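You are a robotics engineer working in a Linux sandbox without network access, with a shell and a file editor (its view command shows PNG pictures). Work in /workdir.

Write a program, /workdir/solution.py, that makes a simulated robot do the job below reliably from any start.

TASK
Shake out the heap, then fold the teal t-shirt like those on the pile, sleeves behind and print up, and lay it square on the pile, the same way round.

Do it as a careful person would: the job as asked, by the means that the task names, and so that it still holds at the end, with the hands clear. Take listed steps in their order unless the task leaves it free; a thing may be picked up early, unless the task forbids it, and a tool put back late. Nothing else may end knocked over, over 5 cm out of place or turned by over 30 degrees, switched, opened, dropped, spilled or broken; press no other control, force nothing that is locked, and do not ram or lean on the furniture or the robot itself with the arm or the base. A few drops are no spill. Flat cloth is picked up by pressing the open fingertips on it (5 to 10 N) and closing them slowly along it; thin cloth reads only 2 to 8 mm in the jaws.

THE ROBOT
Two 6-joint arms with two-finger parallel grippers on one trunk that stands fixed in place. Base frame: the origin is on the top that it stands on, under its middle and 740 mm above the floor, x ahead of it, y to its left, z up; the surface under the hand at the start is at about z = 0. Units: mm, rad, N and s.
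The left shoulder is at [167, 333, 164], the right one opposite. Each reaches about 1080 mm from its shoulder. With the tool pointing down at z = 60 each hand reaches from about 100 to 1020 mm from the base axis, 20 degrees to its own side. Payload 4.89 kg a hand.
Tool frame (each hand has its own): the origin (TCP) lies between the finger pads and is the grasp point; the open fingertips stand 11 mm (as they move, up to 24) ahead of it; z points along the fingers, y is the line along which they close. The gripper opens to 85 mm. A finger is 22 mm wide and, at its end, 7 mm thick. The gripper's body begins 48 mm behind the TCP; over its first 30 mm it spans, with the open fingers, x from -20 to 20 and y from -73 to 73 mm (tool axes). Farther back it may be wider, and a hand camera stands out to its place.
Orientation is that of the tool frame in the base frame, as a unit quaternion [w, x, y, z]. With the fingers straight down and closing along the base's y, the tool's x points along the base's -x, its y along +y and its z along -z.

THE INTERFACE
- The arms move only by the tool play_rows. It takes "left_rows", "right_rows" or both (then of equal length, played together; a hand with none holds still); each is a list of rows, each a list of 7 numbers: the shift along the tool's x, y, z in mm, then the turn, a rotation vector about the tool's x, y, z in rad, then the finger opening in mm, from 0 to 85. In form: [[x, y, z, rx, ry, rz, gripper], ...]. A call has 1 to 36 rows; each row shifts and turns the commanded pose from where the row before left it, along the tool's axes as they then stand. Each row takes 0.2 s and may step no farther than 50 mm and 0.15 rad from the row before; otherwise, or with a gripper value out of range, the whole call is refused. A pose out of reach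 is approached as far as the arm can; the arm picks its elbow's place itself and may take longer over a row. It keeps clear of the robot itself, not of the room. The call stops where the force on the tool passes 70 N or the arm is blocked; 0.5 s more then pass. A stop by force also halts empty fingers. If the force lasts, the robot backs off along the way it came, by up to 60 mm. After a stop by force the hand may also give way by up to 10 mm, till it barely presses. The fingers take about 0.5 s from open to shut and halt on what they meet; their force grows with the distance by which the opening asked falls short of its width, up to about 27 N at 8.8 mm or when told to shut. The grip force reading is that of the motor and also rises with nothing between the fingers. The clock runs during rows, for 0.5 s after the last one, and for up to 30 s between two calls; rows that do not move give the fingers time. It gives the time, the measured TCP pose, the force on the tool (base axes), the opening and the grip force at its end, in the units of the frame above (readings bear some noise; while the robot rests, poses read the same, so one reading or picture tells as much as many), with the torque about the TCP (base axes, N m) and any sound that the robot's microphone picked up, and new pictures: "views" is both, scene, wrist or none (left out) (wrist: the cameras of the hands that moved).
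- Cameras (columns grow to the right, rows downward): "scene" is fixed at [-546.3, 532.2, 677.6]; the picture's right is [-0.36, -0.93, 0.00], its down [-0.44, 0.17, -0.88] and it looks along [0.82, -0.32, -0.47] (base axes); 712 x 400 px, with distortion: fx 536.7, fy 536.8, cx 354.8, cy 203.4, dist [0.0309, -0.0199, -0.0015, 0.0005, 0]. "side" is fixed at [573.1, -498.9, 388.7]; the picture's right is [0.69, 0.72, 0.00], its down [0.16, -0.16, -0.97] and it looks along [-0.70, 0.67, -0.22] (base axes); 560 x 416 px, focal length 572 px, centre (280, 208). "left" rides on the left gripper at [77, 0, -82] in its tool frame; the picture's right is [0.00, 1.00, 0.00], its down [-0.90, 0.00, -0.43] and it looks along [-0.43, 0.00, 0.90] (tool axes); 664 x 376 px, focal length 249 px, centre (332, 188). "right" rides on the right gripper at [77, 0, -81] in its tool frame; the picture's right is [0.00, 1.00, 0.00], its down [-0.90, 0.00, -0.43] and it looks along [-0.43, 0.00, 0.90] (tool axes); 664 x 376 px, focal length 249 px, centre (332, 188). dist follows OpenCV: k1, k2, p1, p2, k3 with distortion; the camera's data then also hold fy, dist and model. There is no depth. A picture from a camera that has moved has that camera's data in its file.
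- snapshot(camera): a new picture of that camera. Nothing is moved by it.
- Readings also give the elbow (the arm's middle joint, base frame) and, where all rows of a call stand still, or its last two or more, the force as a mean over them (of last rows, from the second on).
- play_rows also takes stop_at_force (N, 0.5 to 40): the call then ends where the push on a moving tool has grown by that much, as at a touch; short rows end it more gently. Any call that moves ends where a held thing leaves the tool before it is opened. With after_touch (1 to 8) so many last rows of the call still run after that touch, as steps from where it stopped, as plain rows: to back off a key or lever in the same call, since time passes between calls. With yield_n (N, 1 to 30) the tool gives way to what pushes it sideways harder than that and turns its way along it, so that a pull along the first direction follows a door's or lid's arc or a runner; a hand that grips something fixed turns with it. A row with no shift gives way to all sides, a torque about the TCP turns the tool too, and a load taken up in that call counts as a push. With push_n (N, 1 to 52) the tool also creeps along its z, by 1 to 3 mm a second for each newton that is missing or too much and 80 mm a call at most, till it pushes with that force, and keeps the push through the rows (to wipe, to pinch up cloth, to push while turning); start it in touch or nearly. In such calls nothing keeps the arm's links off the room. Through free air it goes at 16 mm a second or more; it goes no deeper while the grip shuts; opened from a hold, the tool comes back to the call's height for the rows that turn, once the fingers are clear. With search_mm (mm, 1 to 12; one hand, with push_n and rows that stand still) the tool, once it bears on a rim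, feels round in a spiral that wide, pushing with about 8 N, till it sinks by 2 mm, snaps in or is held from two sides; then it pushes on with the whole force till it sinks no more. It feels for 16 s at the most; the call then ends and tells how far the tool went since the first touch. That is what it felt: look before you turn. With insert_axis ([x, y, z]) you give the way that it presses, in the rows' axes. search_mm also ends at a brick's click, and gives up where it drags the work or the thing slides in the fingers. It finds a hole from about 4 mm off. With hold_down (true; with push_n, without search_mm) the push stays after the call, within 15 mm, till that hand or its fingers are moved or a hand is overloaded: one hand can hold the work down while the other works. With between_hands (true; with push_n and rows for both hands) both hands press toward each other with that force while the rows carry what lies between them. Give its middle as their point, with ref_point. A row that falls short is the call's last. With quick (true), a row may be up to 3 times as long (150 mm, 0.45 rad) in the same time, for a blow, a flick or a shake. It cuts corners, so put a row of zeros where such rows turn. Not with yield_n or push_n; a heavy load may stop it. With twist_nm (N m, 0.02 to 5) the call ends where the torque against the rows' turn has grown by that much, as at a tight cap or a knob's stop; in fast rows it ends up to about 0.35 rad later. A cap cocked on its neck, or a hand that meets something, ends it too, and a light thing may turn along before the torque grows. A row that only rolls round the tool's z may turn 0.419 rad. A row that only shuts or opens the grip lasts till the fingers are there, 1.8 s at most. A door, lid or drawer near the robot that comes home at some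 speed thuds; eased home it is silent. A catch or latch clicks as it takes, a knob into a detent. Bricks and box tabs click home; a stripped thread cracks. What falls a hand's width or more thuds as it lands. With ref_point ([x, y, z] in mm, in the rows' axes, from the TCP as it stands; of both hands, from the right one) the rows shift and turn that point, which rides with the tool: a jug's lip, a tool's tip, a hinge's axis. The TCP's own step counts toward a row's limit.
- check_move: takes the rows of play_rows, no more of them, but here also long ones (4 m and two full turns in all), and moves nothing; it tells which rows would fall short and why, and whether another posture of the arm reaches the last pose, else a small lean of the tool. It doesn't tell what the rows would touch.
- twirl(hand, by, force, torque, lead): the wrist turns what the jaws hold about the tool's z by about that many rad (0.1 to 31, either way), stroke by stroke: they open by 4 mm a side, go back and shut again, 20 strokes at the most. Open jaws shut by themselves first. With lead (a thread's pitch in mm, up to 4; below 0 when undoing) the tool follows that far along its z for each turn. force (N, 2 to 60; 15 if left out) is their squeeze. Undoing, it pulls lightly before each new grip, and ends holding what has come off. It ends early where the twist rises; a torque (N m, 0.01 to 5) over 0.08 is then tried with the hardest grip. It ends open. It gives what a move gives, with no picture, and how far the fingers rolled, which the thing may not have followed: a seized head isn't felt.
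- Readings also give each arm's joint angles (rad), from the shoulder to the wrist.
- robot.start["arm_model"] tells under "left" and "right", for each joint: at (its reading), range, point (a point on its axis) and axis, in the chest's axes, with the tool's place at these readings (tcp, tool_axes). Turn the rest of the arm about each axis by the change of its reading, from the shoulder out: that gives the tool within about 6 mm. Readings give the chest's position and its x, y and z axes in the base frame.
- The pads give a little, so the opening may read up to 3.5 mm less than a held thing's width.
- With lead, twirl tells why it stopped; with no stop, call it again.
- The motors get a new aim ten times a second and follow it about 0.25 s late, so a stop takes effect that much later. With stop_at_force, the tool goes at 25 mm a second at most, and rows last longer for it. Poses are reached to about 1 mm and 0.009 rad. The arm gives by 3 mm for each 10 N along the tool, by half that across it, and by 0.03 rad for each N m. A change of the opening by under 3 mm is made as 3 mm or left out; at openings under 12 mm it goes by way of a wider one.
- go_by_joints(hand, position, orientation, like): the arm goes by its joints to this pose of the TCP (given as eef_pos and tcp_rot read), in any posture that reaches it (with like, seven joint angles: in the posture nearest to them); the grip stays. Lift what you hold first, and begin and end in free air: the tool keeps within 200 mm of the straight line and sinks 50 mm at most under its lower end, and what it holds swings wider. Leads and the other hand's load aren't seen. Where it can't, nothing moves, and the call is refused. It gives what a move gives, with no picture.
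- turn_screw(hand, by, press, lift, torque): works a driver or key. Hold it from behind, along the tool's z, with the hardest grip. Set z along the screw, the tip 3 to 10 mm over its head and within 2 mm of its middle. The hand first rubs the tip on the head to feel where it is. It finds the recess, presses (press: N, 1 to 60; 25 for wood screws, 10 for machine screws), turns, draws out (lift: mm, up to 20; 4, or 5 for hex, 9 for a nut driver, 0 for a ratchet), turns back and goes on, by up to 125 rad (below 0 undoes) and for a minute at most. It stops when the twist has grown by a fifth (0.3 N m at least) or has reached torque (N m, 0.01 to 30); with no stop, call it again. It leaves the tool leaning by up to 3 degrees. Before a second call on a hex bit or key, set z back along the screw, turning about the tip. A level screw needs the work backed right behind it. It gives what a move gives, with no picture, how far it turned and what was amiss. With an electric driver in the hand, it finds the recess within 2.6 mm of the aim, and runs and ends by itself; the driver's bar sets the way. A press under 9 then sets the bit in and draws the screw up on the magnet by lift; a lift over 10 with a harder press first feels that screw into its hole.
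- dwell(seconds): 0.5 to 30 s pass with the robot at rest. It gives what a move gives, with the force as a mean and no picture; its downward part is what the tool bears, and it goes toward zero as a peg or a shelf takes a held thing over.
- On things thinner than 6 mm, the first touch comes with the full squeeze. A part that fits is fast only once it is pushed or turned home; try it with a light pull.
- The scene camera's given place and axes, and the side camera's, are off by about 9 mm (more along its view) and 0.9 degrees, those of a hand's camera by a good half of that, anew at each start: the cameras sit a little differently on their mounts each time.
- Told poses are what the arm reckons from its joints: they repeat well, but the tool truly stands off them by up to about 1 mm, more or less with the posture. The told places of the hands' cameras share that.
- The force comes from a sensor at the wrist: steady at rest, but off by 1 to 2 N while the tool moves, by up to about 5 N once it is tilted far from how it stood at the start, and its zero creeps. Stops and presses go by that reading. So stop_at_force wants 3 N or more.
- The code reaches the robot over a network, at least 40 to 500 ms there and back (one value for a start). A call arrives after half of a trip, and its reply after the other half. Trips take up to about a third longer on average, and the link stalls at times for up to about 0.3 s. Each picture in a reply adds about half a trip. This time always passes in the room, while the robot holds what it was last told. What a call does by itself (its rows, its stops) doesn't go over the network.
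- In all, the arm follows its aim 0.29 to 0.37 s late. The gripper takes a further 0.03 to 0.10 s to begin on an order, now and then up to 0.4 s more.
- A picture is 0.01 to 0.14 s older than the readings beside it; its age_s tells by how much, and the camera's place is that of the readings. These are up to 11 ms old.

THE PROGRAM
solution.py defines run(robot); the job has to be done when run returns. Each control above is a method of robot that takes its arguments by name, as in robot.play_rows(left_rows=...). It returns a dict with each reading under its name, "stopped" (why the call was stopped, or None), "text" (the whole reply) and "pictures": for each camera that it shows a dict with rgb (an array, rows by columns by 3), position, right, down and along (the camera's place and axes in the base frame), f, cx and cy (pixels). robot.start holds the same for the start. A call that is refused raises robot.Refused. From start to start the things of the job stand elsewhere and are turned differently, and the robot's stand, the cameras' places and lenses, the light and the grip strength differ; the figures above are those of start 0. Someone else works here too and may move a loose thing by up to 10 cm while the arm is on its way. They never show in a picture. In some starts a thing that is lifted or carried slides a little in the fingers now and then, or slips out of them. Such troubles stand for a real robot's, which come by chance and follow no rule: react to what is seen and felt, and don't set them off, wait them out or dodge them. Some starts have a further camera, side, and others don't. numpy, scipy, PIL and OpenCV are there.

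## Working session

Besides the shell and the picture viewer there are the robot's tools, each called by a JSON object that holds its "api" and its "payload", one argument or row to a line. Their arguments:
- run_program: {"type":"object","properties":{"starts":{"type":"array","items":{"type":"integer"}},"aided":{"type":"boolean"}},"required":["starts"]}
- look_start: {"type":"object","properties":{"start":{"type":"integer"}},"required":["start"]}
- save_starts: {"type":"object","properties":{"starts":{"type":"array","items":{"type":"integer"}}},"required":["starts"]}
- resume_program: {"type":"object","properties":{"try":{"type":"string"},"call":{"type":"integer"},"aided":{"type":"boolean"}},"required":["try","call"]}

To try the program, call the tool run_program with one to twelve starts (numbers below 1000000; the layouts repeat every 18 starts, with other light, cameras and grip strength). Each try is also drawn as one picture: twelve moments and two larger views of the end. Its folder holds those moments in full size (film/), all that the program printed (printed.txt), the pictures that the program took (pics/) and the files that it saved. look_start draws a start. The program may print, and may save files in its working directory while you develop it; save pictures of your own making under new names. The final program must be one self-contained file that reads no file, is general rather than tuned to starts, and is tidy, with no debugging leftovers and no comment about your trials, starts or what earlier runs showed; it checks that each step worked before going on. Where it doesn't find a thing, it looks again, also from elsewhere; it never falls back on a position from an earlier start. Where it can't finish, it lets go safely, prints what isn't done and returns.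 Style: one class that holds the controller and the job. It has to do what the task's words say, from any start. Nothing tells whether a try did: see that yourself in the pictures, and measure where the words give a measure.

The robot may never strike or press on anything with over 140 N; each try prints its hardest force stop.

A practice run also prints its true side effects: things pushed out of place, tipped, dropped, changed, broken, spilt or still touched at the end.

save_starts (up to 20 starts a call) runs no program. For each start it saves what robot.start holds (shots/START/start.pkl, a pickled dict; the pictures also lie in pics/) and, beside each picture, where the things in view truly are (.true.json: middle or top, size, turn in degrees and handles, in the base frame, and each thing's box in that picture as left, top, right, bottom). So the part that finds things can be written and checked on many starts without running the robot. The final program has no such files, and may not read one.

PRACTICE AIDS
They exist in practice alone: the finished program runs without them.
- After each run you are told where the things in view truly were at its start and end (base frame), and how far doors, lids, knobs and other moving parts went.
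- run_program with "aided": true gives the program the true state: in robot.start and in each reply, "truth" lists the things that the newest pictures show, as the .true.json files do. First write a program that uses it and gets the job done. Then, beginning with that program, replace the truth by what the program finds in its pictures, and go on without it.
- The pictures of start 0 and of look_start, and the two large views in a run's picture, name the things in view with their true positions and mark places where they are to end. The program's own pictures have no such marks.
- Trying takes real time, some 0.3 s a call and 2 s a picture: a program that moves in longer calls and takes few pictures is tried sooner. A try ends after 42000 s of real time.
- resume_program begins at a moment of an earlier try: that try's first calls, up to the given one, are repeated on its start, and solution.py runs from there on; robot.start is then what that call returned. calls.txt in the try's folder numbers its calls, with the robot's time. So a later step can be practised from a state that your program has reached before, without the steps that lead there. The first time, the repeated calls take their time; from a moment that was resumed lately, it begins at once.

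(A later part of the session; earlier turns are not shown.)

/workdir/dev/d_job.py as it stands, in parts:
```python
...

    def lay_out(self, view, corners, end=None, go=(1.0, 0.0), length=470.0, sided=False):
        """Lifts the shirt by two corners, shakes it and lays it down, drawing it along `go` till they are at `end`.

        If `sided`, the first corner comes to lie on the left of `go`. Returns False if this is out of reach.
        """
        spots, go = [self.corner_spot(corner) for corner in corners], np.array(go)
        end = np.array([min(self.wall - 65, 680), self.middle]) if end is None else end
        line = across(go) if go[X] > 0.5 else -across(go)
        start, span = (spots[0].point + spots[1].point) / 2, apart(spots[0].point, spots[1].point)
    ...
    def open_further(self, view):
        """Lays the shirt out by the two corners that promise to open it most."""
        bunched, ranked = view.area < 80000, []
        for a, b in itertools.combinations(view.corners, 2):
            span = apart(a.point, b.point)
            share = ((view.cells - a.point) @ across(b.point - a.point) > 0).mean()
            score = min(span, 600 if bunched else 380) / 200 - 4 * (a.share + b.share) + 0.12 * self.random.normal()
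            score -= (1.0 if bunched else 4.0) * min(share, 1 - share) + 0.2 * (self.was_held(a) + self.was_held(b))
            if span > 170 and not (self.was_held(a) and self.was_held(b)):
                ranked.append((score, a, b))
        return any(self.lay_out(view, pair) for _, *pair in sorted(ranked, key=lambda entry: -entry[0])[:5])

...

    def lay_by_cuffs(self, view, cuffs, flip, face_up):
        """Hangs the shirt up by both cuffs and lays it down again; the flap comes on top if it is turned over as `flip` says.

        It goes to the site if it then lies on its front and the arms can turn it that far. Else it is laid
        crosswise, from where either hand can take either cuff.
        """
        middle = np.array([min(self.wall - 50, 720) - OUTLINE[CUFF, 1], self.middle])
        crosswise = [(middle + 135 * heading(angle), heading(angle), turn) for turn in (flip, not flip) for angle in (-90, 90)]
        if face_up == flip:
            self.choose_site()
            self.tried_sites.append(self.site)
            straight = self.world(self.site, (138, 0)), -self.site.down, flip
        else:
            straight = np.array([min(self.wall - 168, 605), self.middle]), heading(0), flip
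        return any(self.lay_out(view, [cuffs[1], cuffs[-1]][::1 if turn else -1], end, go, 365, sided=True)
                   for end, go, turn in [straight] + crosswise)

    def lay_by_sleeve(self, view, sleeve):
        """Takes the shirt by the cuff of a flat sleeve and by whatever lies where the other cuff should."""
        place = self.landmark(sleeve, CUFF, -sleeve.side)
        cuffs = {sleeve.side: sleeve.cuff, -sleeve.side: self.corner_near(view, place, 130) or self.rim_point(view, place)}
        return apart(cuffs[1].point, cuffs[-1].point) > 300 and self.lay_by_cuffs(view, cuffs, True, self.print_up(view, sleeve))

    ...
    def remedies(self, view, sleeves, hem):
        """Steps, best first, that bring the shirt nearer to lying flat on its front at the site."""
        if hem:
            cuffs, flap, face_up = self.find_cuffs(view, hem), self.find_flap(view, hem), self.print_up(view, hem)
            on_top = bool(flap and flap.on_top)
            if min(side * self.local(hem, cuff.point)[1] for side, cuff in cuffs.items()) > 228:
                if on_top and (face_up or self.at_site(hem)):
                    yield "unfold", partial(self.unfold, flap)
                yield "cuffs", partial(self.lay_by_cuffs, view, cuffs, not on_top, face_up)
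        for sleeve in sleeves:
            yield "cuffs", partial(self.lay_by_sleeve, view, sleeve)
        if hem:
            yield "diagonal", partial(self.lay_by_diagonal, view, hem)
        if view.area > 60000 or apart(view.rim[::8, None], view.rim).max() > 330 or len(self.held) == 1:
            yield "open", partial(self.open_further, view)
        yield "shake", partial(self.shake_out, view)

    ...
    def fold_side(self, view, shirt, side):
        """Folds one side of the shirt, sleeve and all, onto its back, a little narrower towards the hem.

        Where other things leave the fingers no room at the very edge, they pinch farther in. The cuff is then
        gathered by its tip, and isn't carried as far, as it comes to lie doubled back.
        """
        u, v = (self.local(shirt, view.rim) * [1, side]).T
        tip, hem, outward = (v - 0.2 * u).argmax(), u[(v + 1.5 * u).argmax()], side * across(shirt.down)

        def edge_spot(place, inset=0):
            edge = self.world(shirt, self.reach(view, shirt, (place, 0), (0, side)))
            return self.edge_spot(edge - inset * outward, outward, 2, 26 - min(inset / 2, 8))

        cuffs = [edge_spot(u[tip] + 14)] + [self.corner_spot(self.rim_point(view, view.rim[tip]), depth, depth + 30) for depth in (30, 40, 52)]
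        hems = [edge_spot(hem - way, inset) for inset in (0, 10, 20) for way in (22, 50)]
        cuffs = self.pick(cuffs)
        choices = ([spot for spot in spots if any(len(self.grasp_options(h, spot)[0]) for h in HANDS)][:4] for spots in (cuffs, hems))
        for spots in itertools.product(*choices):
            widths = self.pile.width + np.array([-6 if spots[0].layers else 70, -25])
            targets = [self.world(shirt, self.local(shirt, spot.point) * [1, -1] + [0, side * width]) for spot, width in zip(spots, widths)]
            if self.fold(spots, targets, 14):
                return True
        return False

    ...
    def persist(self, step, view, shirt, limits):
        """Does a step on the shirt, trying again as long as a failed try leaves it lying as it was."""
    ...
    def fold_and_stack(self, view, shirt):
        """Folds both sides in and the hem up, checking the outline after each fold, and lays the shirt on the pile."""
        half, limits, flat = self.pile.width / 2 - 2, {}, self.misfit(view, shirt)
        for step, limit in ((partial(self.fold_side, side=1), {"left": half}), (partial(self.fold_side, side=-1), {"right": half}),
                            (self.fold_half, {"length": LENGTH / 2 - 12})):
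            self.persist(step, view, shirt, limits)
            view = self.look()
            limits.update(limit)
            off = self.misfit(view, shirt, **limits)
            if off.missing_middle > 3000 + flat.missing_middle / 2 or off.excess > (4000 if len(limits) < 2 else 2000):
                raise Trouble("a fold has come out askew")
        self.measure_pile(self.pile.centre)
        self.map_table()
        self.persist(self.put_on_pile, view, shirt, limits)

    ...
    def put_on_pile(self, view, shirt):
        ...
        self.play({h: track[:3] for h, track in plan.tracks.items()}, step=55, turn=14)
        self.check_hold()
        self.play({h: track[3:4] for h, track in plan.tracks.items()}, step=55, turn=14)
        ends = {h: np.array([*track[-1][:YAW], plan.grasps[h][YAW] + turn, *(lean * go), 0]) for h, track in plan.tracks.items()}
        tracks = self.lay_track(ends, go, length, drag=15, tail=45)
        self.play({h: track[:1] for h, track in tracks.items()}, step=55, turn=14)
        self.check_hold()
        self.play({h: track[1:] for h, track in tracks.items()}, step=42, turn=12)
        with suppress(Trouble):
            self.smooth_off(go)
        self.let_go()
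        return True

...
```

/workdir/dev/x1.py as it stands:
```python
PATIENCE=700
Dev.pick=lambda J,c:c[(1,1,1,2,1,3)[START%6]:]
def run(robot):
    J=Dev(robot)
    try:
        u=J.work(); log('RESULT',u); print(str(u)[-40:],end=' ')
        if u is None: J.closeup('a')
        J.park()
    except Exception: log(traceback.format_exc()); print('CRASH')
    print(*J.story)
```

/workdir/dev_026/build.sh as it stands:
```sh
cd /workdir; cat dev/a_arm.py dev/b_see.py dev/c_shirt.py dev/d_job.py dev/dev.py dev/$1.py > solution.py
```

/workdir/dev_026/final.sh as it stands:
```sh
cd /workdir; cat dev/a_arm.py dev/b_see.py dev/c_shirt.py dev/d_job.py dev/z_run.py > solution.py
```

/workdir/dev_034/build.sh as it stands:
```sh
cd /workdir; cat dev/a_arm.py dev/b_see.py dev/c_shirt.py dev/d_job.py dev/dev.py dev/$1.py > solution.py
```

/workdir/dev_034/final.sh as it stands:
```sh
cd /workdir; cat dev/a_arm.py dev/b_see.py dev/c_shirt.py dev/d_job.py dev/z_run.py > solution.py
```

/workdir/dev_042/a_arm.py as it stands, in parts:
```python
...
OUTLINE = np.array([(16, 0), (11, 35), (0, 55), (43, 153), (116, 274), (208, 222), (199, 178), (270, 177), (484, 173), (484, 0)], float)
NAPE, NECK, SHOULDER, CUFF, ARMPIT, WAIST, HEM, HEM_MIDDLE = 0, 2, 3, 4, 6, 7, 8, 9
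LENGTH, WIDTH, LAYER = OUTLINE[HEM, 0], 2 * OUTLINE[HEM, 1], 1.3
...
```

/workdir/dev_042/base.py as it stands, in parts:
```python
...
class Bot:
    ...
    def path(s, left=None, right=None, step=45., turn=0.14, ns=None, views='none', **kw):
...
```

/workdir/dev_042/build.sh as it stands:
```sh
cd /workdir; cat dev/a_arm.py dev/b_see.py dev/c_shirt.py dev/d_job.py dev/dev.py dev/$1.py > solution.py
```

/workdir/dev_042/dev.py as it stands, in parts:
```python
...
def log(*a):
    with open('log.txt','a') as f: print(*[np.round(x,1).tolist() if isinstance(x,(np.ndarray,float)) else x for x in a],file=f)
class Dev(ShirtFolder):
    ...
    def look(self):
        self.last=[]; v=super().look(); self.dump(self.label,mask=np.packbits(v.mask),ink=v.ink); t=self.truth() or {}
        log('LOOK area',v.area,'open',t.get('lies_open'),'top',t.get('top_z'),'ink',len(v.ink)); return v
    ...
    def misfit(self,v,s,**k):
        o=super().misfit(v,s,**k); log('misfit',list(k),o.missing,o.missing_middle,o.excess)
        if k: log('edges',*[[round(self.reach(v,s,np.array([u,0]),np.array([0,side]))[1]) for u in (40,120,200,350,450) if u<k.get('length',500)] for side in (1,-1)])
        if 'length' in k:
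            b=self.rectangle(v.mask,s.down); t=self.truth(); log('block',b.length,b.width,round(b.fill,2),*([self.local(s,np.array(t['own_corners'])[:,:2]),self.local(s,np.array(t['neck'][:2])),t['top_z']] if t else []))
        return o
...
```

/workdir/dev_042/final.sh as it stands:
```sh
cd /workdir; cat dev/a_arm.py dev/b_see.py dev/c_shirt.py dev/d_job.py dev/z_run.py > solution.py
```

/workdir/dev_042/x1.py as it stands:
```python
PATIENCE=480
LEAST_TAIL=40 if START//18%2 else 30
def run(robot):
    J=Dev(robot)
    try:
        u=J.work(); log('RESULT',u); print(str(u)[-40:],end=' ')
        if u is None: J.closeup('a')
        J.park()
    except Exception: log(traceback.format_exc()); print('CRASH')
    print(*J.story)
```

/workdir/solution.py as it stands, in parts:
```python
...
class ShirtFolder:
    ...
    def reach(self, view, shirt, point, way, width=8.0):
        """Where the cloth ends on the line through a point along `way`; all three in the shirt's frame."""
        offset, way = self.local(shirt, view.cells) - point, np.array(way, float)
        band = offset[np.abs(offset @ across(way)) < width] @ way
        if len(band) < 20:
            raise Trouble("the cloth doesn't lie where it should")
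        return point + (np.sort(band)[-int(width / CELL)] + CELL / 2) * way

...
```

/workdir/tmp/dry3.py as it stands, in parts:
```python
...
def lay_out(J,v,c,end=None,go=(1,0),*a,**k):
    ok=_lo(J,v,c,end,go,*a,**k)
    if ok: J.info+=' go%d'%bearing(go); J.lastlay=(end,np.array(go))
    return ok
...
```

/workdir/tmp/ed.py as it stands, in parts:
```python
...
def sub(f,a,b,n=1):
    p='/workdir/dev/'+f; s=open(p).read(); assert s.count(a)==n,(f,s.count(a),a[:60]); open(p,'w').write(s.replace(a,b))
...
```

View /workdir/tmp/m.png

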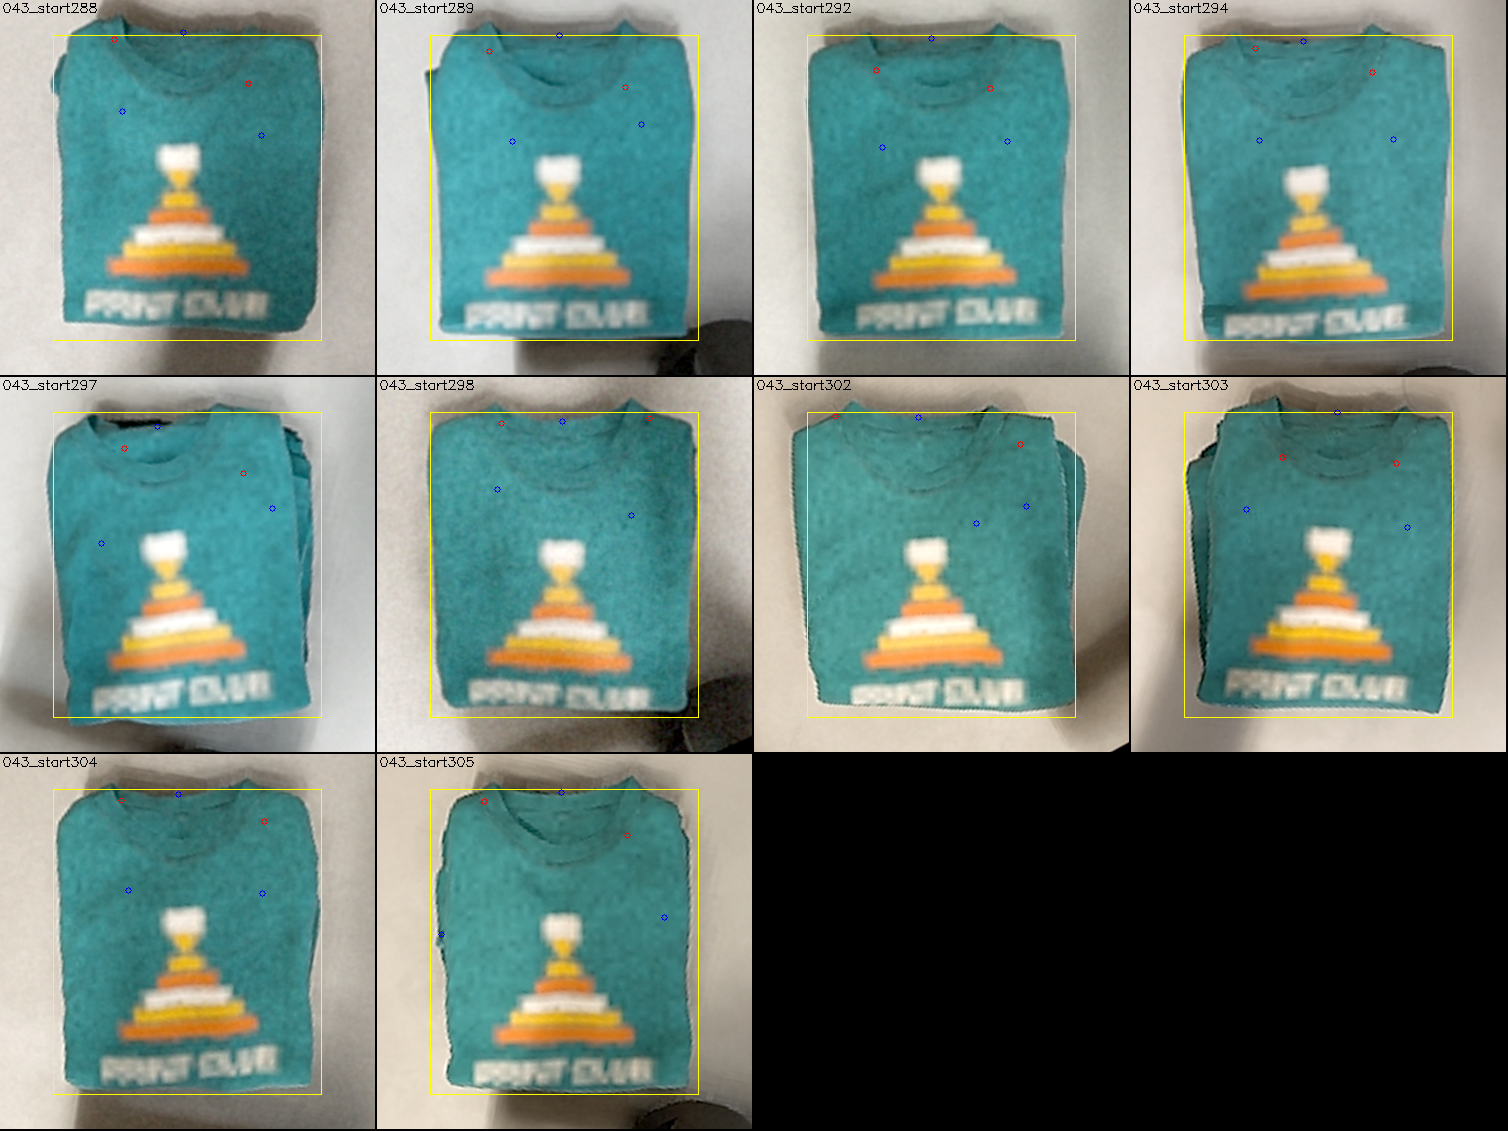

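```bash
cd /workdir; python3 - <<'E'
import sys; sys.path.insert(0,'/workdir/tmp')
from ed import *
sub('d_job.py',"        cuffs = self.pick(cuffs)\n","")
sub('d_job.py',"[-6 if spots[0].layers else 70, -25]","[-6 if spots[0].layers else 1.4 * spots[0].opening - 9, -25]")
sub('d_job.py',"""            self.persist(step, view, shirt, limits)
            view = self.look()
""","""            with suppress(Trouble):
                self.persist(step, view, shirt, limits)
            view = self.look()
""")
sub('dev.py',"        if k: log('edges',*[[round(self.reach(v,s,np.array([u,0]),np.array([0,side]))[1]) for u in (40,120,200,350,450) if u<k.get('length',500)] for side in (1,-1)])",
"        with suppress(Trouble):\n            if k: log('edges',*[[round(self.reach(v,s,np.array([u,0]),np.array([0,side]))[1]) for u in (40,120,200,350,450) if u<k.get('length',500)] for side in (1,-1)])")
E
sed -i '/^Dev.pick/d' dev/x1.py; sh dev/build.sh x1; cd tmp; timeout 550 python3 dry3.py fb 0,3,4,5,10,15,16 2>&1 | tail; cd ..; sh dev/final.sh; python3 - <<'E'
import ast,re
s=open('/workdir/solution.py').read(); t=ast.parse(s)
names=[n.name for n in ast.walk(t) if isinstance(n,ast.FunctionDef)]
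print('unused funcs',[n for n in names if len(re.findall(r'\b%s\b'%n,s))<2])
top=[x.id for n in t.body if isinstance(n,ast.Assign) for tt in n.targets for x in ast.walk(tt) if isinstance(x,ast.Name)]
print('unused consts',[n for n in top if len(re.findall(r'\b%s\b'%n,s))<2])
for f in ast.walk(t):
    if isinstance(f,ast.FunctionDef):
        st={x.id for x in ast.walk(f) if isinstance(x,ast.Name) and isinstance(x.ctx,ast.Store)}|{a.arg for a in f.args.args}
        ld={x.id for x in ast.walk(f) if isinstance(x,ast.Name) and isinstance(x.ctx,ast.Load)}
        if st-ld-{'_','self'}: print(f.name,st-ld-{'_','self'})
attrs=set(re.findall(r'self\.(\w+)',s)); print([a for a in attrs if a not in names and len(re.findall(r'self\.%s\b'%a,s))<3])
print(len(s.splitlines()),max(map(len,s.splitlines())), re.findall(r'truth|open\(|pickle|import os',s))
E
```

```text
s 0 site [162. 140.] -6 free 5 4 fold+1: rl24/0>19/20 fold-1: rl23/0>20/20 half: lr0/0>10/7
s 3 site [130. 260.] -30 free 23 162 fold+1: lr22/0>19/19 fold-1: rl0/6>21/18 half: lr0/0>23/13
s 4 site [210.  84.] -4 free 19 21 fold+1: rl12/0>20/19 fold-1: rl0/0>19/19 half: lr0/0>13/16
s 5 site [210.  76.] -6 free 19 27 fold+1: rl12/0>20/20 fold-1: rl0/0>20/19 half: lr0/0>13/16
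s 10 site [170. 124.] -30 free 24 90 fold+1: lr0/0>19/19 fold-1: rl12/6>19/19 half: lr0/0>8/4
s 15 site [194.  88.] -14 free 18 94 fold+1: lr22/0>19/19 fold-1: rl0/0>19/20 half: lr0/0>17/14
s 16 site [178. 140.] -20 free 21 36 fold+1: lr22/0>20/19 fold-1: rl22/0>20/19 half: lr0/0>8/10
unused funcs ['__init__']
unused consts ['ARMPIT']
lay_out {'view'}
[]
1465 154 []
```

```bash
cd /workdir; python3 - <<'E'
import sys,re; sys.path.insert(0,'/workdir/tmp')
from ed import *
sub('a_arm.py',"NAPE, NECK, SHOULDER, CUFF, ARMPIT, WAIST, HEM, HEM_MIDDLE = 0, 2, 3, 4, 6, 7, 8, 9","NAPE, NECK, SHOULDER, CUFF, WAIST, HEM, HEM_MIDDLE = 0, 2, 3, 4, 7, 8, 9")
sub('d_job.py',"def lay_out(self, view, corners,","def lay_out(self, corners,")
sub('d_job.py',"self.lay_out(view, ","self.lay_out(",3)
sub('d_job.py',"def lay_by_cuffs(self, view, cuffs,","def lay_by_cuffs(self, cuffs,")
sub('d_job.py',"self.lay_by_cuffs(view, cuffs","self.lay_by_cuffs(cuffs")
sub('d_job.py',"partial(self.lay_by_cuffs, view, cuffs","partial(self.lay_by_cuffs, cuffs")
E
grep -n "lay_out\|lay_by_cuffs" dev/d_job.py dev/dev.py tmp/dry2.py tmp/dry3.py tmp/dry.py | cut -c1-220
```

```text
dev/d_job.py:36:    def lay_out(self, corners, end=None, go=(1.0, 0.0), length=470.0, sided=False):
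dev/d_job.py:130:        return any(self.lay_out(pair) for _, *pair in sorted(ranked, key=lambda entry: -entry[0])[:5])
dev/d_job.py:136:        return any(self.lay_out([cuffs[a * side], hem.corners[b * side]]) for a, b in ((1, -1), (1, 1), (-1, 1)))
dev/d_job.py:138:    def lay_by_cuffs(self, cuffs, flip, face_up):
dev/d_job.py:152:        return any(self.lay_out([cuffs[1], cuffs[-1]][::1 if turn else -1], end, go, 365, sided=True)
dev/d_job.py:159:        return apart(cuffs[1].point, cuffs[-1].point) > 300 and self.lay_by_cuffs(cuffs, True, self.print_up(view, sleeve))
dev/d_job.py:175:                yield "cuffs", partial(self.lay_by_cuffs, cuffs, not on_top, face_up)
dev/dev.py:93:for _n,_s in (('draw_out','shake'),('open_further','open'),('lay_by_cuffs','cuffs'),('lay_by_diagonal','diag'),('unfold','unfold'),('fold_side','fold'),('fold_half','half'),('put_on_pile','pile'),('draw_tau
tmp/dry2.py:54:    return J.lay_out(v,[cuff,corner][::ends_on],end,go,515,taut=False,sided=True)
tmp/dry3.py:7:_lo=Dev.lay_out
tmp/dry3.py:8:def lay_out(J,v,c,end=None,go=(1,0),*a,**k):
tmp/dry3.py:12:Dev.lay_out=lay_out
tmp/dry3.py:15:    step(J,r,name,lambda:J.lay_by_cuffs(v,c,flip,up)); return J.lastlay
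```

```bash
cd /workdir; sed -i 's/def lay_out(J,v,c,/def lay_out(J,c,/; s/_lo(J,v,c,/_lo(J,c,/; s/J.lay_by_cuffs(v,c,/J.lay_by_cuffs(c,/' tmp/dry3.py; sh dev/build.sh x1; cd tmp; timeout 550 python3 dry3.py kacfbp 0,5,14 2>&1 | tail; cd ..; sh dev/final.sh; python3 -c "import solution"; cp solution.py solution_044.py
```

```text
s 0 site [162. 140.] -6 free 5 4 AK: rl0/0 w35 t44 z82,82>12/16 go174[376] unfold: lr0/0>13/16 AF: lr0/0 w0 t70 z82,82>0/0 go0[417] unfold: rl0/0>3/5 >site: rl0/0 w35 t44 z82,82>13/14 go174[376] BK: rl0/0 w0 t70 z43,43>0/6 go-90[410] >site: rl0/0 w35 t44 z82,82>12/30 go174[376] BF: rl0/0 w0 t70 z43,43>2/2 go-90[410] unfold: lr0/0>12/17 >site: rl0/0 w35 t44 z82,82>10/29 go174[376] fold+1: rl24/0>19/20 fold-1: rl23/0>20/20 half: lr0/0>7/13 pile: lr0/0 w0 t45 z101,101 L-10 0,-10,0|0,-10,0 0,0,0|0,0,0 r28[218]
s 5 site [210.  76.] -6 free 19 27 AK: rl0/0 w0 t69 z43,82>3/1 go174[391] unfold: lr0/0>16/14 AF: lr0/0 w0 t70 z43,82>0/0 go0[406] unfold: rl0/0>6/6 >site: rl0/0 w0 t69 z43,82>1/2 go174[391] BK: rl0/0 w0 t70 z43,43>0/0 go-90[408] >site: rl0/0 w0 t70 z43,82>5/0 go166[391] BF: rl0/0 w0 t70 z43,43>6/9 go-90[408] unfold: lr0/0>13/20 >site: rl0/0 w0 t70 z43,82>4/3 go-176[391] fold+1: rl12/0>20/20 fold-1: rl0/0>19/19 half: lr0/0>19/19 pile: lr0/0 w0 t45 z102,102 L20 0,19,0|0,20,0 0,24,0|0,25,0 r9[218]
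s 14 site [178. 296.] -32 free 23 75 AK: rl0/0 w0 t56 z37,82>0/0 go148[376] unfold: lr0/0>15/10 AF: lr0/0 w0 t70 z43,43>0/0 go0[408] unfold: rl0/0>6/6 >site: rl0/0 w0 t56 z37,82>0/0 go148[376] BK: rl0/0 w0 t69 z43,43>4/3 go-90[342](4s) >site: rl0/0 w0 t56 z37,82>0/0 go148[376] BF: rl0/0 w0 t69 z43,43>2/3 go-90[342] unfold: lr0/0>12/19 >site: rl0/0 w0 t50 z34,82>0/0 go148[405] fold+1: lr0/0>19/19 fold-1: rl0/0>20/13 half: lr0/0>20/14 pile: lr0/0 w0 t45 z99,99 L-20 6,-20,0|3,-21,0 2,0,0|7,0,4 r2[218]
```

{"api": "run_program", "payload": {
  "starts": [306,308,309,310,311,313,314,316,317,318,319,322]
}}

```text
start 306: the program ran to its end; ended at 862 s after 457 calls; force stops 0; side effects: none; picture: runs/044_start306/film.png
truly, at the start (base frame, mm): teal t-shirt middle [126.0, 90.0, 35.0], its own corners (two of the hem, then the upper outer ends) [[207.0, 85.0, 2.0], [131.0, 67.0, 1.0], [109.0, 188.0, 1.0], [187.0, 17.0, 3.0]], the middle of its top edge [35.0, 143.0, 2.0], 17% lying open; washing tub middle [311.0, 527.0, 30.0], turned 12.0 degrees; boxed spool middle [440.0, 900.0, 315.0], turned 0.0 degrees; boxed spool middle [355.0, 907.0, 315.0], turned 0.0 degrees; boxed spool middle [270.0, 904.0, 315.0], turned 0.0 degrees; boxed spool middle [610.0, 903.0, 315.0], turned 0.0 degrees; folded teal t-shirt middle [381.0, -218.0, 52.0], turned -70.0 degrees; folded teal t-shirt middle [392.0, -216.0, 31.0], turned -69.0 degrees; folded teal t-shirt middle [384.0, -211.0, 10.0], turned -72.0 degrees
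truly, at the end (base frame, mm): teal t-shirt middle [383.0, -218.0, 76.0], its own corners (two of the hem, then the upper outer ends) [[463.0, -126.0, 75.0], [509.0, -227.0, 74.0], [448.0, -241.0, 75.0], [407.0, -152.0, 76.0]], the middle of its top edge [494.0, -181.0, 68.0], 27% lying open; folded teal t-shirt middle [381.0, -218.0, 52.0], turned -70.0 degrees; folded teal t-shirt middle [392.0, -216.0, 31.0], turned -69.0 degrees; washing tub middle [311.0, 527.0, 30.0], turned 12.0 degrees; folded teal t-shirt middle [384.0, -211.0, 10.0], turned -72.0 degrees
Trying again: a fold has come out askew
The shirt lies folded on the pile.

start 308: the program ran to its end; ended at 320 s after 192 calls; force stops 0; side effects: none; picture: runs/044_start308/film.png
truly, at the start (base frame, mm): teal t-shirt middle [194.0, 60.0, 35.0], its own corners (two of the hem, then the upper outer ends) [[113.0, 65.0, 2.0], [189.0, 83.0, 1.0], [211.0, -38.0, 1.0], [133.0, 133.0, 3.0]], the middle of its top edge [285.0, 7.0, 2.0], 17% lying open; washing tub middle [394.0, 498.0, 30.0], turned -7.0 degrees; folded teal t-shirt middle [429.0, -318.0, 52.0], turned -101.0 degrees; folded teal t-shirt middle [438.0, -329.0, 31.0], turned -99.0 degrees; boxed spool middle [660.0, 852.0, 315.0], turned 0.0 degrees; folded teal t-shirt middle [433.0, -323.0, 10.0], turned -102.0 degrees; boxed spool middle [490.0, 850.0, 315.0], turned 0.0 degrees
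truly, at the end (base frame, mm): teal t-shirt middle [431.0, -319.0, 74.0], its own corners (two of the hem, then the upper outer ends) [[568.0, -282.0, 66.0], [539.0, -380.0, 72.0], [474.0, -284.0, 71.0], [450.0, -361.0, 81.0]], the middle of its top edge [544.0, -331.0, 80.0], 27% lying open; folded teal t-shirt middle [429.0, -318.0, 52.0], turned -101.0 degrees; folded teal t-shirt middle [438.0, -329.0, 31.0], turned -99.0 degrees; washing tub middle [394.0, 498.0, 30.0], turned -7.0 degrees; folded teal t-shirt middle [433.0, -323.0, 10.0], turned -102.0 degrees; boxed spool middle [490.0, 850.0, 315.0], turned 0.0 degrees; boxed spool middle [405.0, 857.0, 315.0], turned 0.0 degrees; boxed spool middle [320.0, 853.0, 315.0], turned 0.0 degrees
The shirt lies folded on the pile.

start 309: the program ran to its end; ended at 592 s after 350 calls; force stops 0; side effects: none; picture: runs/044_start309/film.png
truly, at the start (base frame, mm): teal t-shirt middle [144.0, 160.0, 35.0], its own corners (two of the hem, then the upper outer ends) [[63.0, 165.0, 2.0], [139.0, 183.0, 1.0], [161.0, 62.0, 1.0], [83.0, 233.0, 3.0]], the middle of its top edge [235.0, 107.0, 2.0], 17% lying open; washing tub middle [334.0, 582.0, 30.0], turned 0.0 degrees; boxed spool middle [440.0, 950.0, 315.0], turned 0.0 degrees; boxed spool middle [355.0, 958.0, 315.0], turned 0.0 degrees; folded teal t-shirt middle [323.0, -231.0, 52.0], turned -117.0 degrees; folded teal t-shirt middle [330.0, -234.0, 31.0], turned -116.0 degrees; folded teal t-shirt middle [327.0, -225.0, 10.0], turned -119.0 degrees
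truly, at the end (base frame, mm): teal t-shirt middle [322.0, -235.0, 74.0], its own corners (two of the hem, then the upper outer ends) [[461.0, -235.0, 63.0], [400.0, -339.0, 69.0], [379.0, -222.0, 75.0], [332.0, -280.0, 76.0]], the middle of its top edge [425.0, -283.0, 67.0], 28% lying open; folded teal t-shirt middle [323.0, -231.0, 52.0], turned -117.0 degrees; folded teal t-shirt middle [330.0, -234.0, 31.0], turned -116.0 degrees; washing tub middle [334.0, 582.0, 30.0], turned 0.0 degrees; folded teal t-shirt middle [327.0, -225.0, 10.0], turned -119.0 degrees
truly, parts that move: card box right front ear turns from 90 (shut) to 0 (open) degrees: 0 at the start, 0 to 0 on the way, 0 at the end; card box right inner wall turns from 90 (shut) to 0 (open) degrees: 0 at the start, 0 to 0 on the way, 0 at the end; card box right wall top turns from 90 (shut) to 0 (open) degrees: 0 at the start, 0 to 0 on the way, 0 at the end; card box right outer wall turns from 90 (shut) to 0 (open) degrees: 0 at the start, 0 to 0 on the way, 0 at the end; card box front wall turns from 90 (shut) to 0 (open) degrees: 0 at the start, 0 to 0 on the way, 0 at the end; card box left outer wall turns from 90 (shut) to 0 (open) degrees: 0 at the start, 0 to 0 on the way, 0 at the end; card box left wall top turns from 90 (shut) to 0 (open) degrees: 0 at the start, 0 to 0 on the way, 0 at the end; card box left inner wall turns from 90 (shut) to 0 (open) degrees: 0 at the start, 0 to 0 on the way, 0 at the end
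Trying again: the fingers hold no cloth
The shirt lies folded on the pile.

start 310: the program ran to its end; ended at 370 s after 214 calls; force stops 0; side effects: none; picture: runs/044_start310/film.png
truly, at the start (base frame, mm): teal t-shirt middle [176.0, 40.0, 35.0], its own corners (two of the hem, then the upper outer ends) [[257.0, 35.0, 2.0], [181.0, 17.0, 1.0], [159.0, 138.0, 1.0], [237.0, -33.0, 3.0]], the middle of its top edge [85.0, 93.0, 2.0], 17% lying open; folded teal t-shirt middle [344.0, -334.0, 52.0], turned -94.0 degrees; folded teal t-shirt middle [353.0, -339.0, 31.0], turned -93.0 degrees; folded teal t-shirt middle [347.0, -335.0, 10.0], turned -96.0 degrees; washing tub middle [364.0, 486.0, 30.0], turned -1.0 degrees; boxed spool middle [490.0, 850.0, 315.0], turned 0.0 degrees; boxed spool middle [660.0, 852.0, 315.0], turned 0.0 degrees; boxed spool middle [405.0, 857.0, 315.0], turned 0.0 degrees
truly, at the end (base frame, mm): teal t-shirt middle [338.0, -338.0, 75.0], its own corners (two of the hem, then the upper outer ends) [[454.0, -298.0, 70.0], [432.0, -406.0, 73.0], [383.0, -409.0, 82.0], [373.0, -377.0, 87.0]], the middle of its top edge [459.0, -337.0, 65.0], 27% lying open; folded teal t-shirt middle [344.0, -335.0, 52.0], turned -95.0 degrees; folded teal t-shirt middle [353.0, -339.0, 31.0], turned -93.0 degrees; washing tub middle [364.0, 486.0, 30.0], turned -1.0 degrees; folded teal t-shirt middle [347.0, -335.0, 10.0], turned -96.0 degrees; boxed spool middle [490.0, 850.0, 315.0], turned 0.0 degrees; boxed spool middle [405.0, 857.0, 315.0], turned 0.0 degrees; boxed spool middle [320.0, 853.0, 315.0], turned 0.0 degrees
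Trying again: the fingers hold no cloth
The shirt lies folded on the pile.

start 311: the program ran to its end; ended at 257 s after 168 calls; force stops 0; side effects: none; picture: runs/044_start311/film.png
truly, at the start (base frame, mm): teal t-shirt middle [176.0, 40.0, 35.0], its own corners (two of the hem, then the upper outer ends) [[257.0, 35.0, 2.0], [181.0, 17.0, 1.0], [159.0, 138.0, 1.0], [237.0, -33.0, 3.0]], the middle of its top edge [85.0, 93.0, 2.0], 17% lying open; washing tub middle [337.0, 472.0, 30.0], turned 9.0 degrees; folded teal t-shirt middle [372.0, -346.0, 52.0], turned -90.0 degrees; boxed spool middle [490.0, 850.0, 315.0], turned 0.0 degrees; boxed spool middle [660.0, 853.0, 315.0], turned 0.0 degrees; folded teal t-shirt middle [384.0, -346.0, 31.0], turned -89.0 degrees; folded teal t-shirt middle [375.0, -343.0, 10.0], turned -91.0 degrees; boxed spool middle [405.0, 858.0, 315.0], turned 0.0 degrees
truly, at the end (base frame, mm): teal t-shirt middle [373.0, -347.0, 74.0], its own corners (two of the hem, then the upper outer ends) [[499.0, -308.0, 63.0], [478.0, -385.0, 70.0], [401.0, -332.0, 75.0], [404.0, -385.0, 85.0]], the middle of its top edge [490.0, -339.0, 66.0], 28% lying open; folded teal t-shirt middle [372.0, -346.0, 52.0], turned -90.0 degrees; folded teal t-shirt middle [383.0, -346.0, 31.0], turned -89.0 degrees; washing tub middle [337.0, 472.0, 30.0], turned 9.0 degrees; folded teal t-shirt middle [375.0, -343.0, 10.0], turned -91.0 degrees; boxed spool middle [490.0, 850.0, 315.0], turned 0.0 degrees; boxed spool middle [405.0, 858.0, 315.0], turned 0.0 degrees; boxed spool middle [320.0, 854.0, 315.0], turned 0.0 degrees
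The shirt lies folded on the pile.

start 313: the program ran to its end; ended at 297 s after 184 calls; force stops 0; side effects: none; picture: runs/044_start313/film.png
truly, at the start (base frame, mm): teal t-shirt middle [176.0, 140.0, 35.0], its own corners (two of the hem, then the upper outer ends) [[257.0, 135.0, 2.0], [181.0, 117.0, 1.0], [160.0, 238.0, 1.0], [237.0, 67.0, 3.0]], the middle of its top edge [85.0, 193.0, 2.0], 17% lying open; washing tub middle [411.0, 600.0, 30.0], turned -5.0 degrees; boxed spool middle [490.0, 950.0, 315.0], turned 0.0 degrees; boxed spool middle [405.0, 957.0, 315.0], turned 0.0 degrees; boxed spool middle [320.0, 953.0, 315.0], turned 0.0 degrees; boxed spool middle [235.0, 954.0, 315.0], turned 0.0 degrees; boxed spool middle [660.0, 952.0, 315.0], turned 0.0 degrees; folded teal t-shirt middle [259.0, -248.0, 52.0], turned -73.0 degrees; folded teal t-shirt middle [271.0, -243.0, 31.0], turned -72.0 degrees
truly, at the end (base frame, mm): teal t-shirt middle [255.0, -249.0, 74.0], its own corners (two of the hem, then the upper outer ends) [[356.0, -162.0, 68.0], [368.0, -254.0, 68.0], [279.0, -194.0, 72.0], [297.0, -284.0, 76.0]], the middle of its top edge [368.0, -201.0, 62.0], 27% lying open; folded teal t-shirt middle [259.0, -248.0, 52.0], turned -73.0 degrees; folded teal t-shirt middle [271.0, -243.0, 31.0], turned -72.0 degrees; washing tub middle [411.0, 600.0, 30.0], turned -5.0 degrees; folded teal t-shirt middle [264.0, -238.0, 10.0], turned -75.0 degrees
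The shirt lies folded on the pile.

start 314: the program ran to its end; ended at 290 s after 159 calls; force stops 0; side effects: none; picture: runs/044_start314/film.png
truly, at the start (base frame, mm): teal t-shirt middle [194.0, 60.0, 35.0], its own corners (two of the hem, then the upper outer ends) [[113.0, 65.0, 2.0], [189.0, 83.0, 1.0], [211.0, -38.0, 1.0], [133.0, 133.0, 3.0]], the middle of its top edge [285.0, 7.0, 2.0], 17% lying open; washing tub middle [391.0, 487.0, 30.0], turned 1.0 degrees; boxed spool middle [490.0, 850.0, 315.0], turned 0.0 degrees; boxed spool middle [405.0, 858.0, 315.0], turned 0.0 degrees; boxed spool middle [320.0, 854.0, 315.0], turned 0.0 degrees
truly, at the end (base frame, mm): teal t-shirt middle [329.0, -375.0, 76.0], its own corners (two of the hem, then the upper outer ends) [[403.0, -321.0, 80.0], [435.0, -410.0, 77.0], [373.0, -334.0, 72.0], [367.0, -414.0, 76.0]], the middle of its top edge [451.0, -350.0, 58.0], 27% lying open; folded teal t-shirt middle [331.0, -372.0, 52.0], turned -82.0 degrees; folded teal t-shirt middle [344.0, -367.0, 31.0], turned -81.0 degrees; washing tub middle [391.0, 487.0, 30.0], turned 1.0 degrees; folded teal t-shirt middle [337.0, -363.0, 10.0], turned -84.0 degrees; boxed spool middle [490.0, 850.0, 315.0], turned 0.0 degrees; boxed spool middle [405.0, 858.0, 315.0], turned 0.0 degrees; boxed spool middle [320.0, 854.0, 315.0], turned 0.0 degrees
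The shirt lies folded on the pile.

start 316: the program ran to its end; ended at 978 s after 668 calls; force stops 0; side effects: none; picture: runs/044_start316/film.png
truly, at the start (base frame, mm): teal t-shirt middle [176.0, -10.0, 35.0], its own corners (two of the hem, then the upper outer ends) [[257.0, -15.0, 2.0], [181.0, -33.0, 1.0], [159.0, 88.0, 1.0], [237.0, -83.0, 3.0]], the middle of its top edge [85.0, 43.0, 2.0], 17% lying open; folded teal t-shirt middle [298.0, -344.0, 52.0], turned -114.0 degrees; folded teal t-shirt middle [305.0, -349.0, 31.0], turned -113.0 degrees; folded teal t-shirt middle [302.0, -339.0, 10.0], turned -115.0 degrees; washing tub middle [417.0, 449.0, 30.0], turned 10.0 degrees
truly, at the end (base frame, mm): teal t-shirt middle [294.0, -350.0, 74.0], its own corners (two of the hem, then the upper outer ends) [[425.0, -353.0, 71.0], [375.0, -456.0, 71.0], [353.0, -344.0, 78.0], [308.0, -404.0, 76.0]], the middle of its top edge [397.0, -399.0, 69.0], 27% lying open; folded teal t-shirt middle [296.0, -343.0, 52.0], turned -114.0 degrees; boxed spool middle [490.0, 800.0, 315.0], turned 0.0 degrees; boxed spool middle [405.0, 807.0, 315.0], turned 0.0 degrees; washing tub middle [417.0, 449.0, 30.0], turned 10.0 degrees; boxed spool middle [320.0, 803.0, 315.0], turned 0.0 degrees; folded teal t-shirt middle [304.0, -348.0, 31.0], turned -113.0 degrees; folded teal t-shirt middle [301.0, -339.0, 10.0], turned -115.0 degrees; boxed spool middle [235.0, 804.0, 315.0], turned 0.0 degrees; boxed spool middle [660.0, 802.0, 315.0], turned 0.0 degrees
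Trying again: stopped in row 4 (left hand): the held thing left the tool; the commanded pose is now the measured one
Trying again: no clear way for the arms
Trying again: no clear way for the arms
The shirt lies folded on the pile.

start 317: the program ran to its end; ended at 489 s after 268 calls; force stops 0; side effects: none; picture: runs/044_start317/film.png
truly, at the start (base frame, mm): teal t-shirt middle [176.0, 140.0, 35.0], its own corners (two of the hem, then the upper outer ends) [[257.0, 135.0, 2.0], [181.0, 117.0, 1.0], [160.0, 238.0, 1.0], [237.0, 67.0, 3.0]], the middle of its top edge [85.0, 193.0, 2.0], 17% lying open; washing tub middle [409.0, 612.0, 30.0], turned 0.0 degrees; boxed spool middle [490.0, 950.0, 315.0], turned 0.0 degrees; boxed spool middle [405.0, 957.0, 315.0], turned 0.0 degrees; boxed spool middle [320.0, 953.0, 315.0], turned 0.0 degrees; boxed spool middle [660.0, 952.0, 315.0], turned 0.0 degrees
truly, at the end (base frame, mm): teal t-shirt middle [289.0, -274.0, 74.0], its own corners (two of the hem, then the upper outer ends) [[395.0, -219.0, 68.0], [401.0, -328.0, 67.0], [325.0, -233.0, 73.0], [314.0, -320.0, 75.0]], the middle of its top edge [409.0, -271.0, 63.0], 27% lying open; folded teal t-shirt middle [290.0, -273.0, 52.0], turned -90.0 degrees; folded teal t-shirt middle [302.0, -273.0, 31.0], turned -89.0 degrees; folded teal t-shirt middle [293.0, -270.0, 10.0], turned -91.0 degrees; washing tub middle [409.0, 612.0, 30.0], turned 0.0 degrees
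The shirt lies folded on the pile.

start 318: the program ran to its end; ended at 725 s after 428 calls; force stops 0; side effects: none; picture: runs/044_start318/film.png
truly, at the start (base frame, mm): teal t-shirt middle [194.0, 110.0, 35.0], its own corners (two of the hem, then the upper outer ends) [[113.0, 115.0, 2.0], [189.0, 133.0, 1.0], [211.0, 12.0, 1.0], [133.0, 183.0, 3.0]], the middle of its top edge [285.0, 57.0, 2.0], 17% lying open; washing tub middle [409.0, 533.0, 30.0], turned -12.0 degrees; folded teal t-shirt middle [373.0, -331.0, 52.0], turned -91.0 degrees
truly, at the end (base frame, mm): teal t-shirt middle [376.0, -338.0, 74.0], its own corners (two of the hem, then the upper outer ends) [[488.0, -293.0, 66.0], [492.0, -414.0, 57.0], [420.0, -287.0, 72.0], [404.0, -377.0, 76.0]], the middle of its top edge [490.0, -332.0, 64.0], 27% lying open; folded teal t-shirt middle [376.0, -331.0, 52.0], turned -91.0 degrees; folded teal t-shirt middle [386.0, -333.0, 31.0], turned -90.0 degrees; folded teal t-shirt middle [379.0, -329.0, 10.0], turned -92.0 degrees; washing tub middle [409.0, 533.0, 30.0], turned -12.0 degrees
Trying again: the fingers hold no cloth
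The shirt lies folded on the pile.

start 319: the program ran to its end; ended at 394 s after 201 calls; force stops 0; side effects: none; picture: runs/044_start319/film.png
truly, at the start (base frame, mm): teal t-shirt middle [194.0, 60.0, 35.0], its own corners (two of the hem, then the upper outer ends) [[113.0, 65.0, 2.0], [189.0, 83.0, 1.0], [211.0, -38.0, 1.0], [133.0, 133.0, 3.0]], the middle of its top edge [285.0, 7.0, 2.0], 17% lying open; washing tub middle [381.0, 521.0, 30.0], turned -4.0 degrees; boxed spool middle [490.0, 850.0, 315.0], turned 0.0 degrees; boxed spool middle [405.0, 858.0, 315.0], turned 0.0 degrees; boxed spool middle [660.0, 853.0, 315.0], turned 0.0 degrees; folded teal t-shirt middle [313.0, -374.0, 52.0], turned -88.0 degrees; folded teal t-shirt middle [326.0, -372.0, 31.0], turned -87.0 degrees
truly, at the end (base frame, mm): teal t-shirt middle [308.0, -384.0, 74.0], its own corners (two of the hem, then the upper outer ends) [[416.0, -336.0, 73.0], [413.0, -429.0, 67.0], [343.0, -351.0, 72.0], [337.0, -415.0, 75.0]], the middle of its top edge [431.0, -382.0, 62.0], 27% lying open; folded teal t-shirt middle [310.0, -375.0, 52.0], turned -89.0 degrees; folded teal t-shirt middle [323.0, -374.0, 31.0], turned -88.0 degrees; washing tub middle [381.0, 521.0, 30.0], turned -4.0 degrees; folded teal t-shirt middle [313.0, -371.0, 10.0], turned -90.0 degrees; boxed spool middle [490.0, 850.0, 315.0], turned 0.0 degrees; boxed spool middle [405.0, 858.0, 315.0], turned 0.0 degrees
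The shirt lies folded on the pile.

start 322: the program ran to its end; ended at 422 s after 257 calls; force stops 0; side effects: none; picture: runs/044_start322/film.png
truly, at the start (base frame, mm): teal t-shirt middle [194.0, 60.0, 35.0], its own corners (two of the hem, then the upper outer ends) [[113.0, 65.0, 2.0], [189.0, 83.0, 1.0], [211.0, -38.0, 1.0], [133.0, 133.0, 3.0]], the middle of its top edge [285.0, 7.0, 2.0], 17% lying open; folded teal t-shirt middle [313.0, -284.0, 52.0], turned -81.0 degrees; washing tub middle [362.0, 497.0, 30.0], turned 14.0 degrees; folded teal t-shirt middle [325.0, -279.0, 31.0], turned -80.0 degrees; folded teal t-shirt middle [319.0, -274.0, 10.0], turned -82.0 degrees
truly, at the end (base frame, mm): teal t-shirt middle [309.0, -285.0, 73.0], its own corners (two of the hem, then the upper outer ends) [[419.0, -210.0, 64.0], [426.0, -340.0, 73.0], [345.0, -246.0, 70.0], [351.0, -322.0, 74.0]], the middle of its top edge [429.0, -250.0, 61.0], 28% lying open; folded teal t-shirt middle [313.0, -284.0, 52.0], turned -81.0 degrees; folded teal t-shirt middle [325.0, -279.0, 31.0], turned -80.0 degrees; washing tub middle [362.0, 497.0, 30.0], turned 14.0 degrees; folded teal t-shirt middle [319.0, -274.0, 10.0], turned -82.0 degrees; boxed spool middle [490.0, 850.0, 315.0], turned 0.0 degrees; boxed spool middle [405.0, 857.0, 315.0], turned 0.0 degrees; boxed spool middle [320.0, 853.0, 315.0], turned 0.0 degrees
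The shirt lies folded on the pile.
```

```bash
cd /workdir; ls runs/044_start306/ runs/044_start306/film; ls runs/044_start306/pics | tail -14; cat $(ls runs/044_start306/pics/*right.json | tail -1); cat dev/ends.py
```

```text
runs/044_start306/:
calls.txt
film
film.png
pics
printed.txt
solution.py

runs/044_start306/film:
00_0s.png
01_35s.png
02_60s.png
03_95s.png
04_142s.png
05_207s.png
06_258s.png
07_367s.png
08_515s.png
09_673s.png
10_748s.png
11_862s.png
488_right.json
488_right.png
490_left.json
490_left.png
490_right.json
490_right.png
493_left.json
493_left.png
493_right.json
493_right.png
508_left.json
508_left.png
508_right.json
508_right.png
{"position": [459.3, -219.8, 543.4], "right": [-0.0005, 1.0, 0.0016], "down": [0.9921, 0.0003, 0.1253], "along": [0.1253, 0.0016, -0.9921], "f": 249.2, "cx": 332.0, "cy": 188.0, "age_s": 0.038}"""usage: ends.py 021:12,13 ... ; plan views (z=78) of the last 'end' dump in the pile's frame + left camera's oblique view"""
import sys,glob,pickle,numpy as np,cv2
sys.path.insert(0,'/workdir/dev'); import looks
ims=[]
for a in sys.argv[1:]:
    r,_,ss=a.partition(':')
    for dd in ([f'/workdir/runs/{r}_start{s}' for s in ss.split(',')] if ss else sorted(glob.glob(f'/workdir/runs/{r}_start*'),key=lambda d:int(d.split('start')[1]))):
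        for f in sorted(glob.glob(dd+'/look*.pkl'))[::-1]:
            d=pickle.load(open(f,'rb'))
            if d['label']!='end': continue
            p=d['self']['pile']; c=d['pics'][-1]; res=0.8; g=np.arange(150,-150,-res); U,V=np.meshgrid(g,g,indexing='ij'); ac=np.array([-p.axis[1],p.axis[0]])
            P=np.dstack([p.centre+U[...,None]*p.axis+V[...,None]*ac,74+0*U]); D=P-c['position']; dep=D@c['along']
            im=cv2.remap(c['rgb'],(c['cx']+c['f']*(D@c['right'])/dep-.5).astype('f4'),(c['cy']+c['f']*(D@c['down'])/dep-.5).astype('f4'),cv2.INTER_CUBIC)
            im=(255*(im/np.percentile(im,97)*0.85).clip(0,1)**0.7).astype(np.uint8); px=lambda u,v:(int((150-v)/res),int((150-u)/res))
            cv2.rectangle(im,px(122,107.5),px(-122,-107.5),(255,255,0),1)
            for t in d.get('truth') or []:
                if t['name']=='teal t-shirt':
                    for i,q in enumerate(t['own_corners']+[t['neck']]): q=np.array(q[:2])-p.centre; cv2.circle(im,px(q@p.axis,q@ac),3,(255,0,0) if i<2 else (0,0,255),1)
            cv2.putText(im,dd.split('/')[-1],(2,12),0,0.45,(0,0,0),1); ims.append(im); break
looks.montage(ims,4 if len(ims)>6 else 3,'/workdir/tmp/m.png')
```

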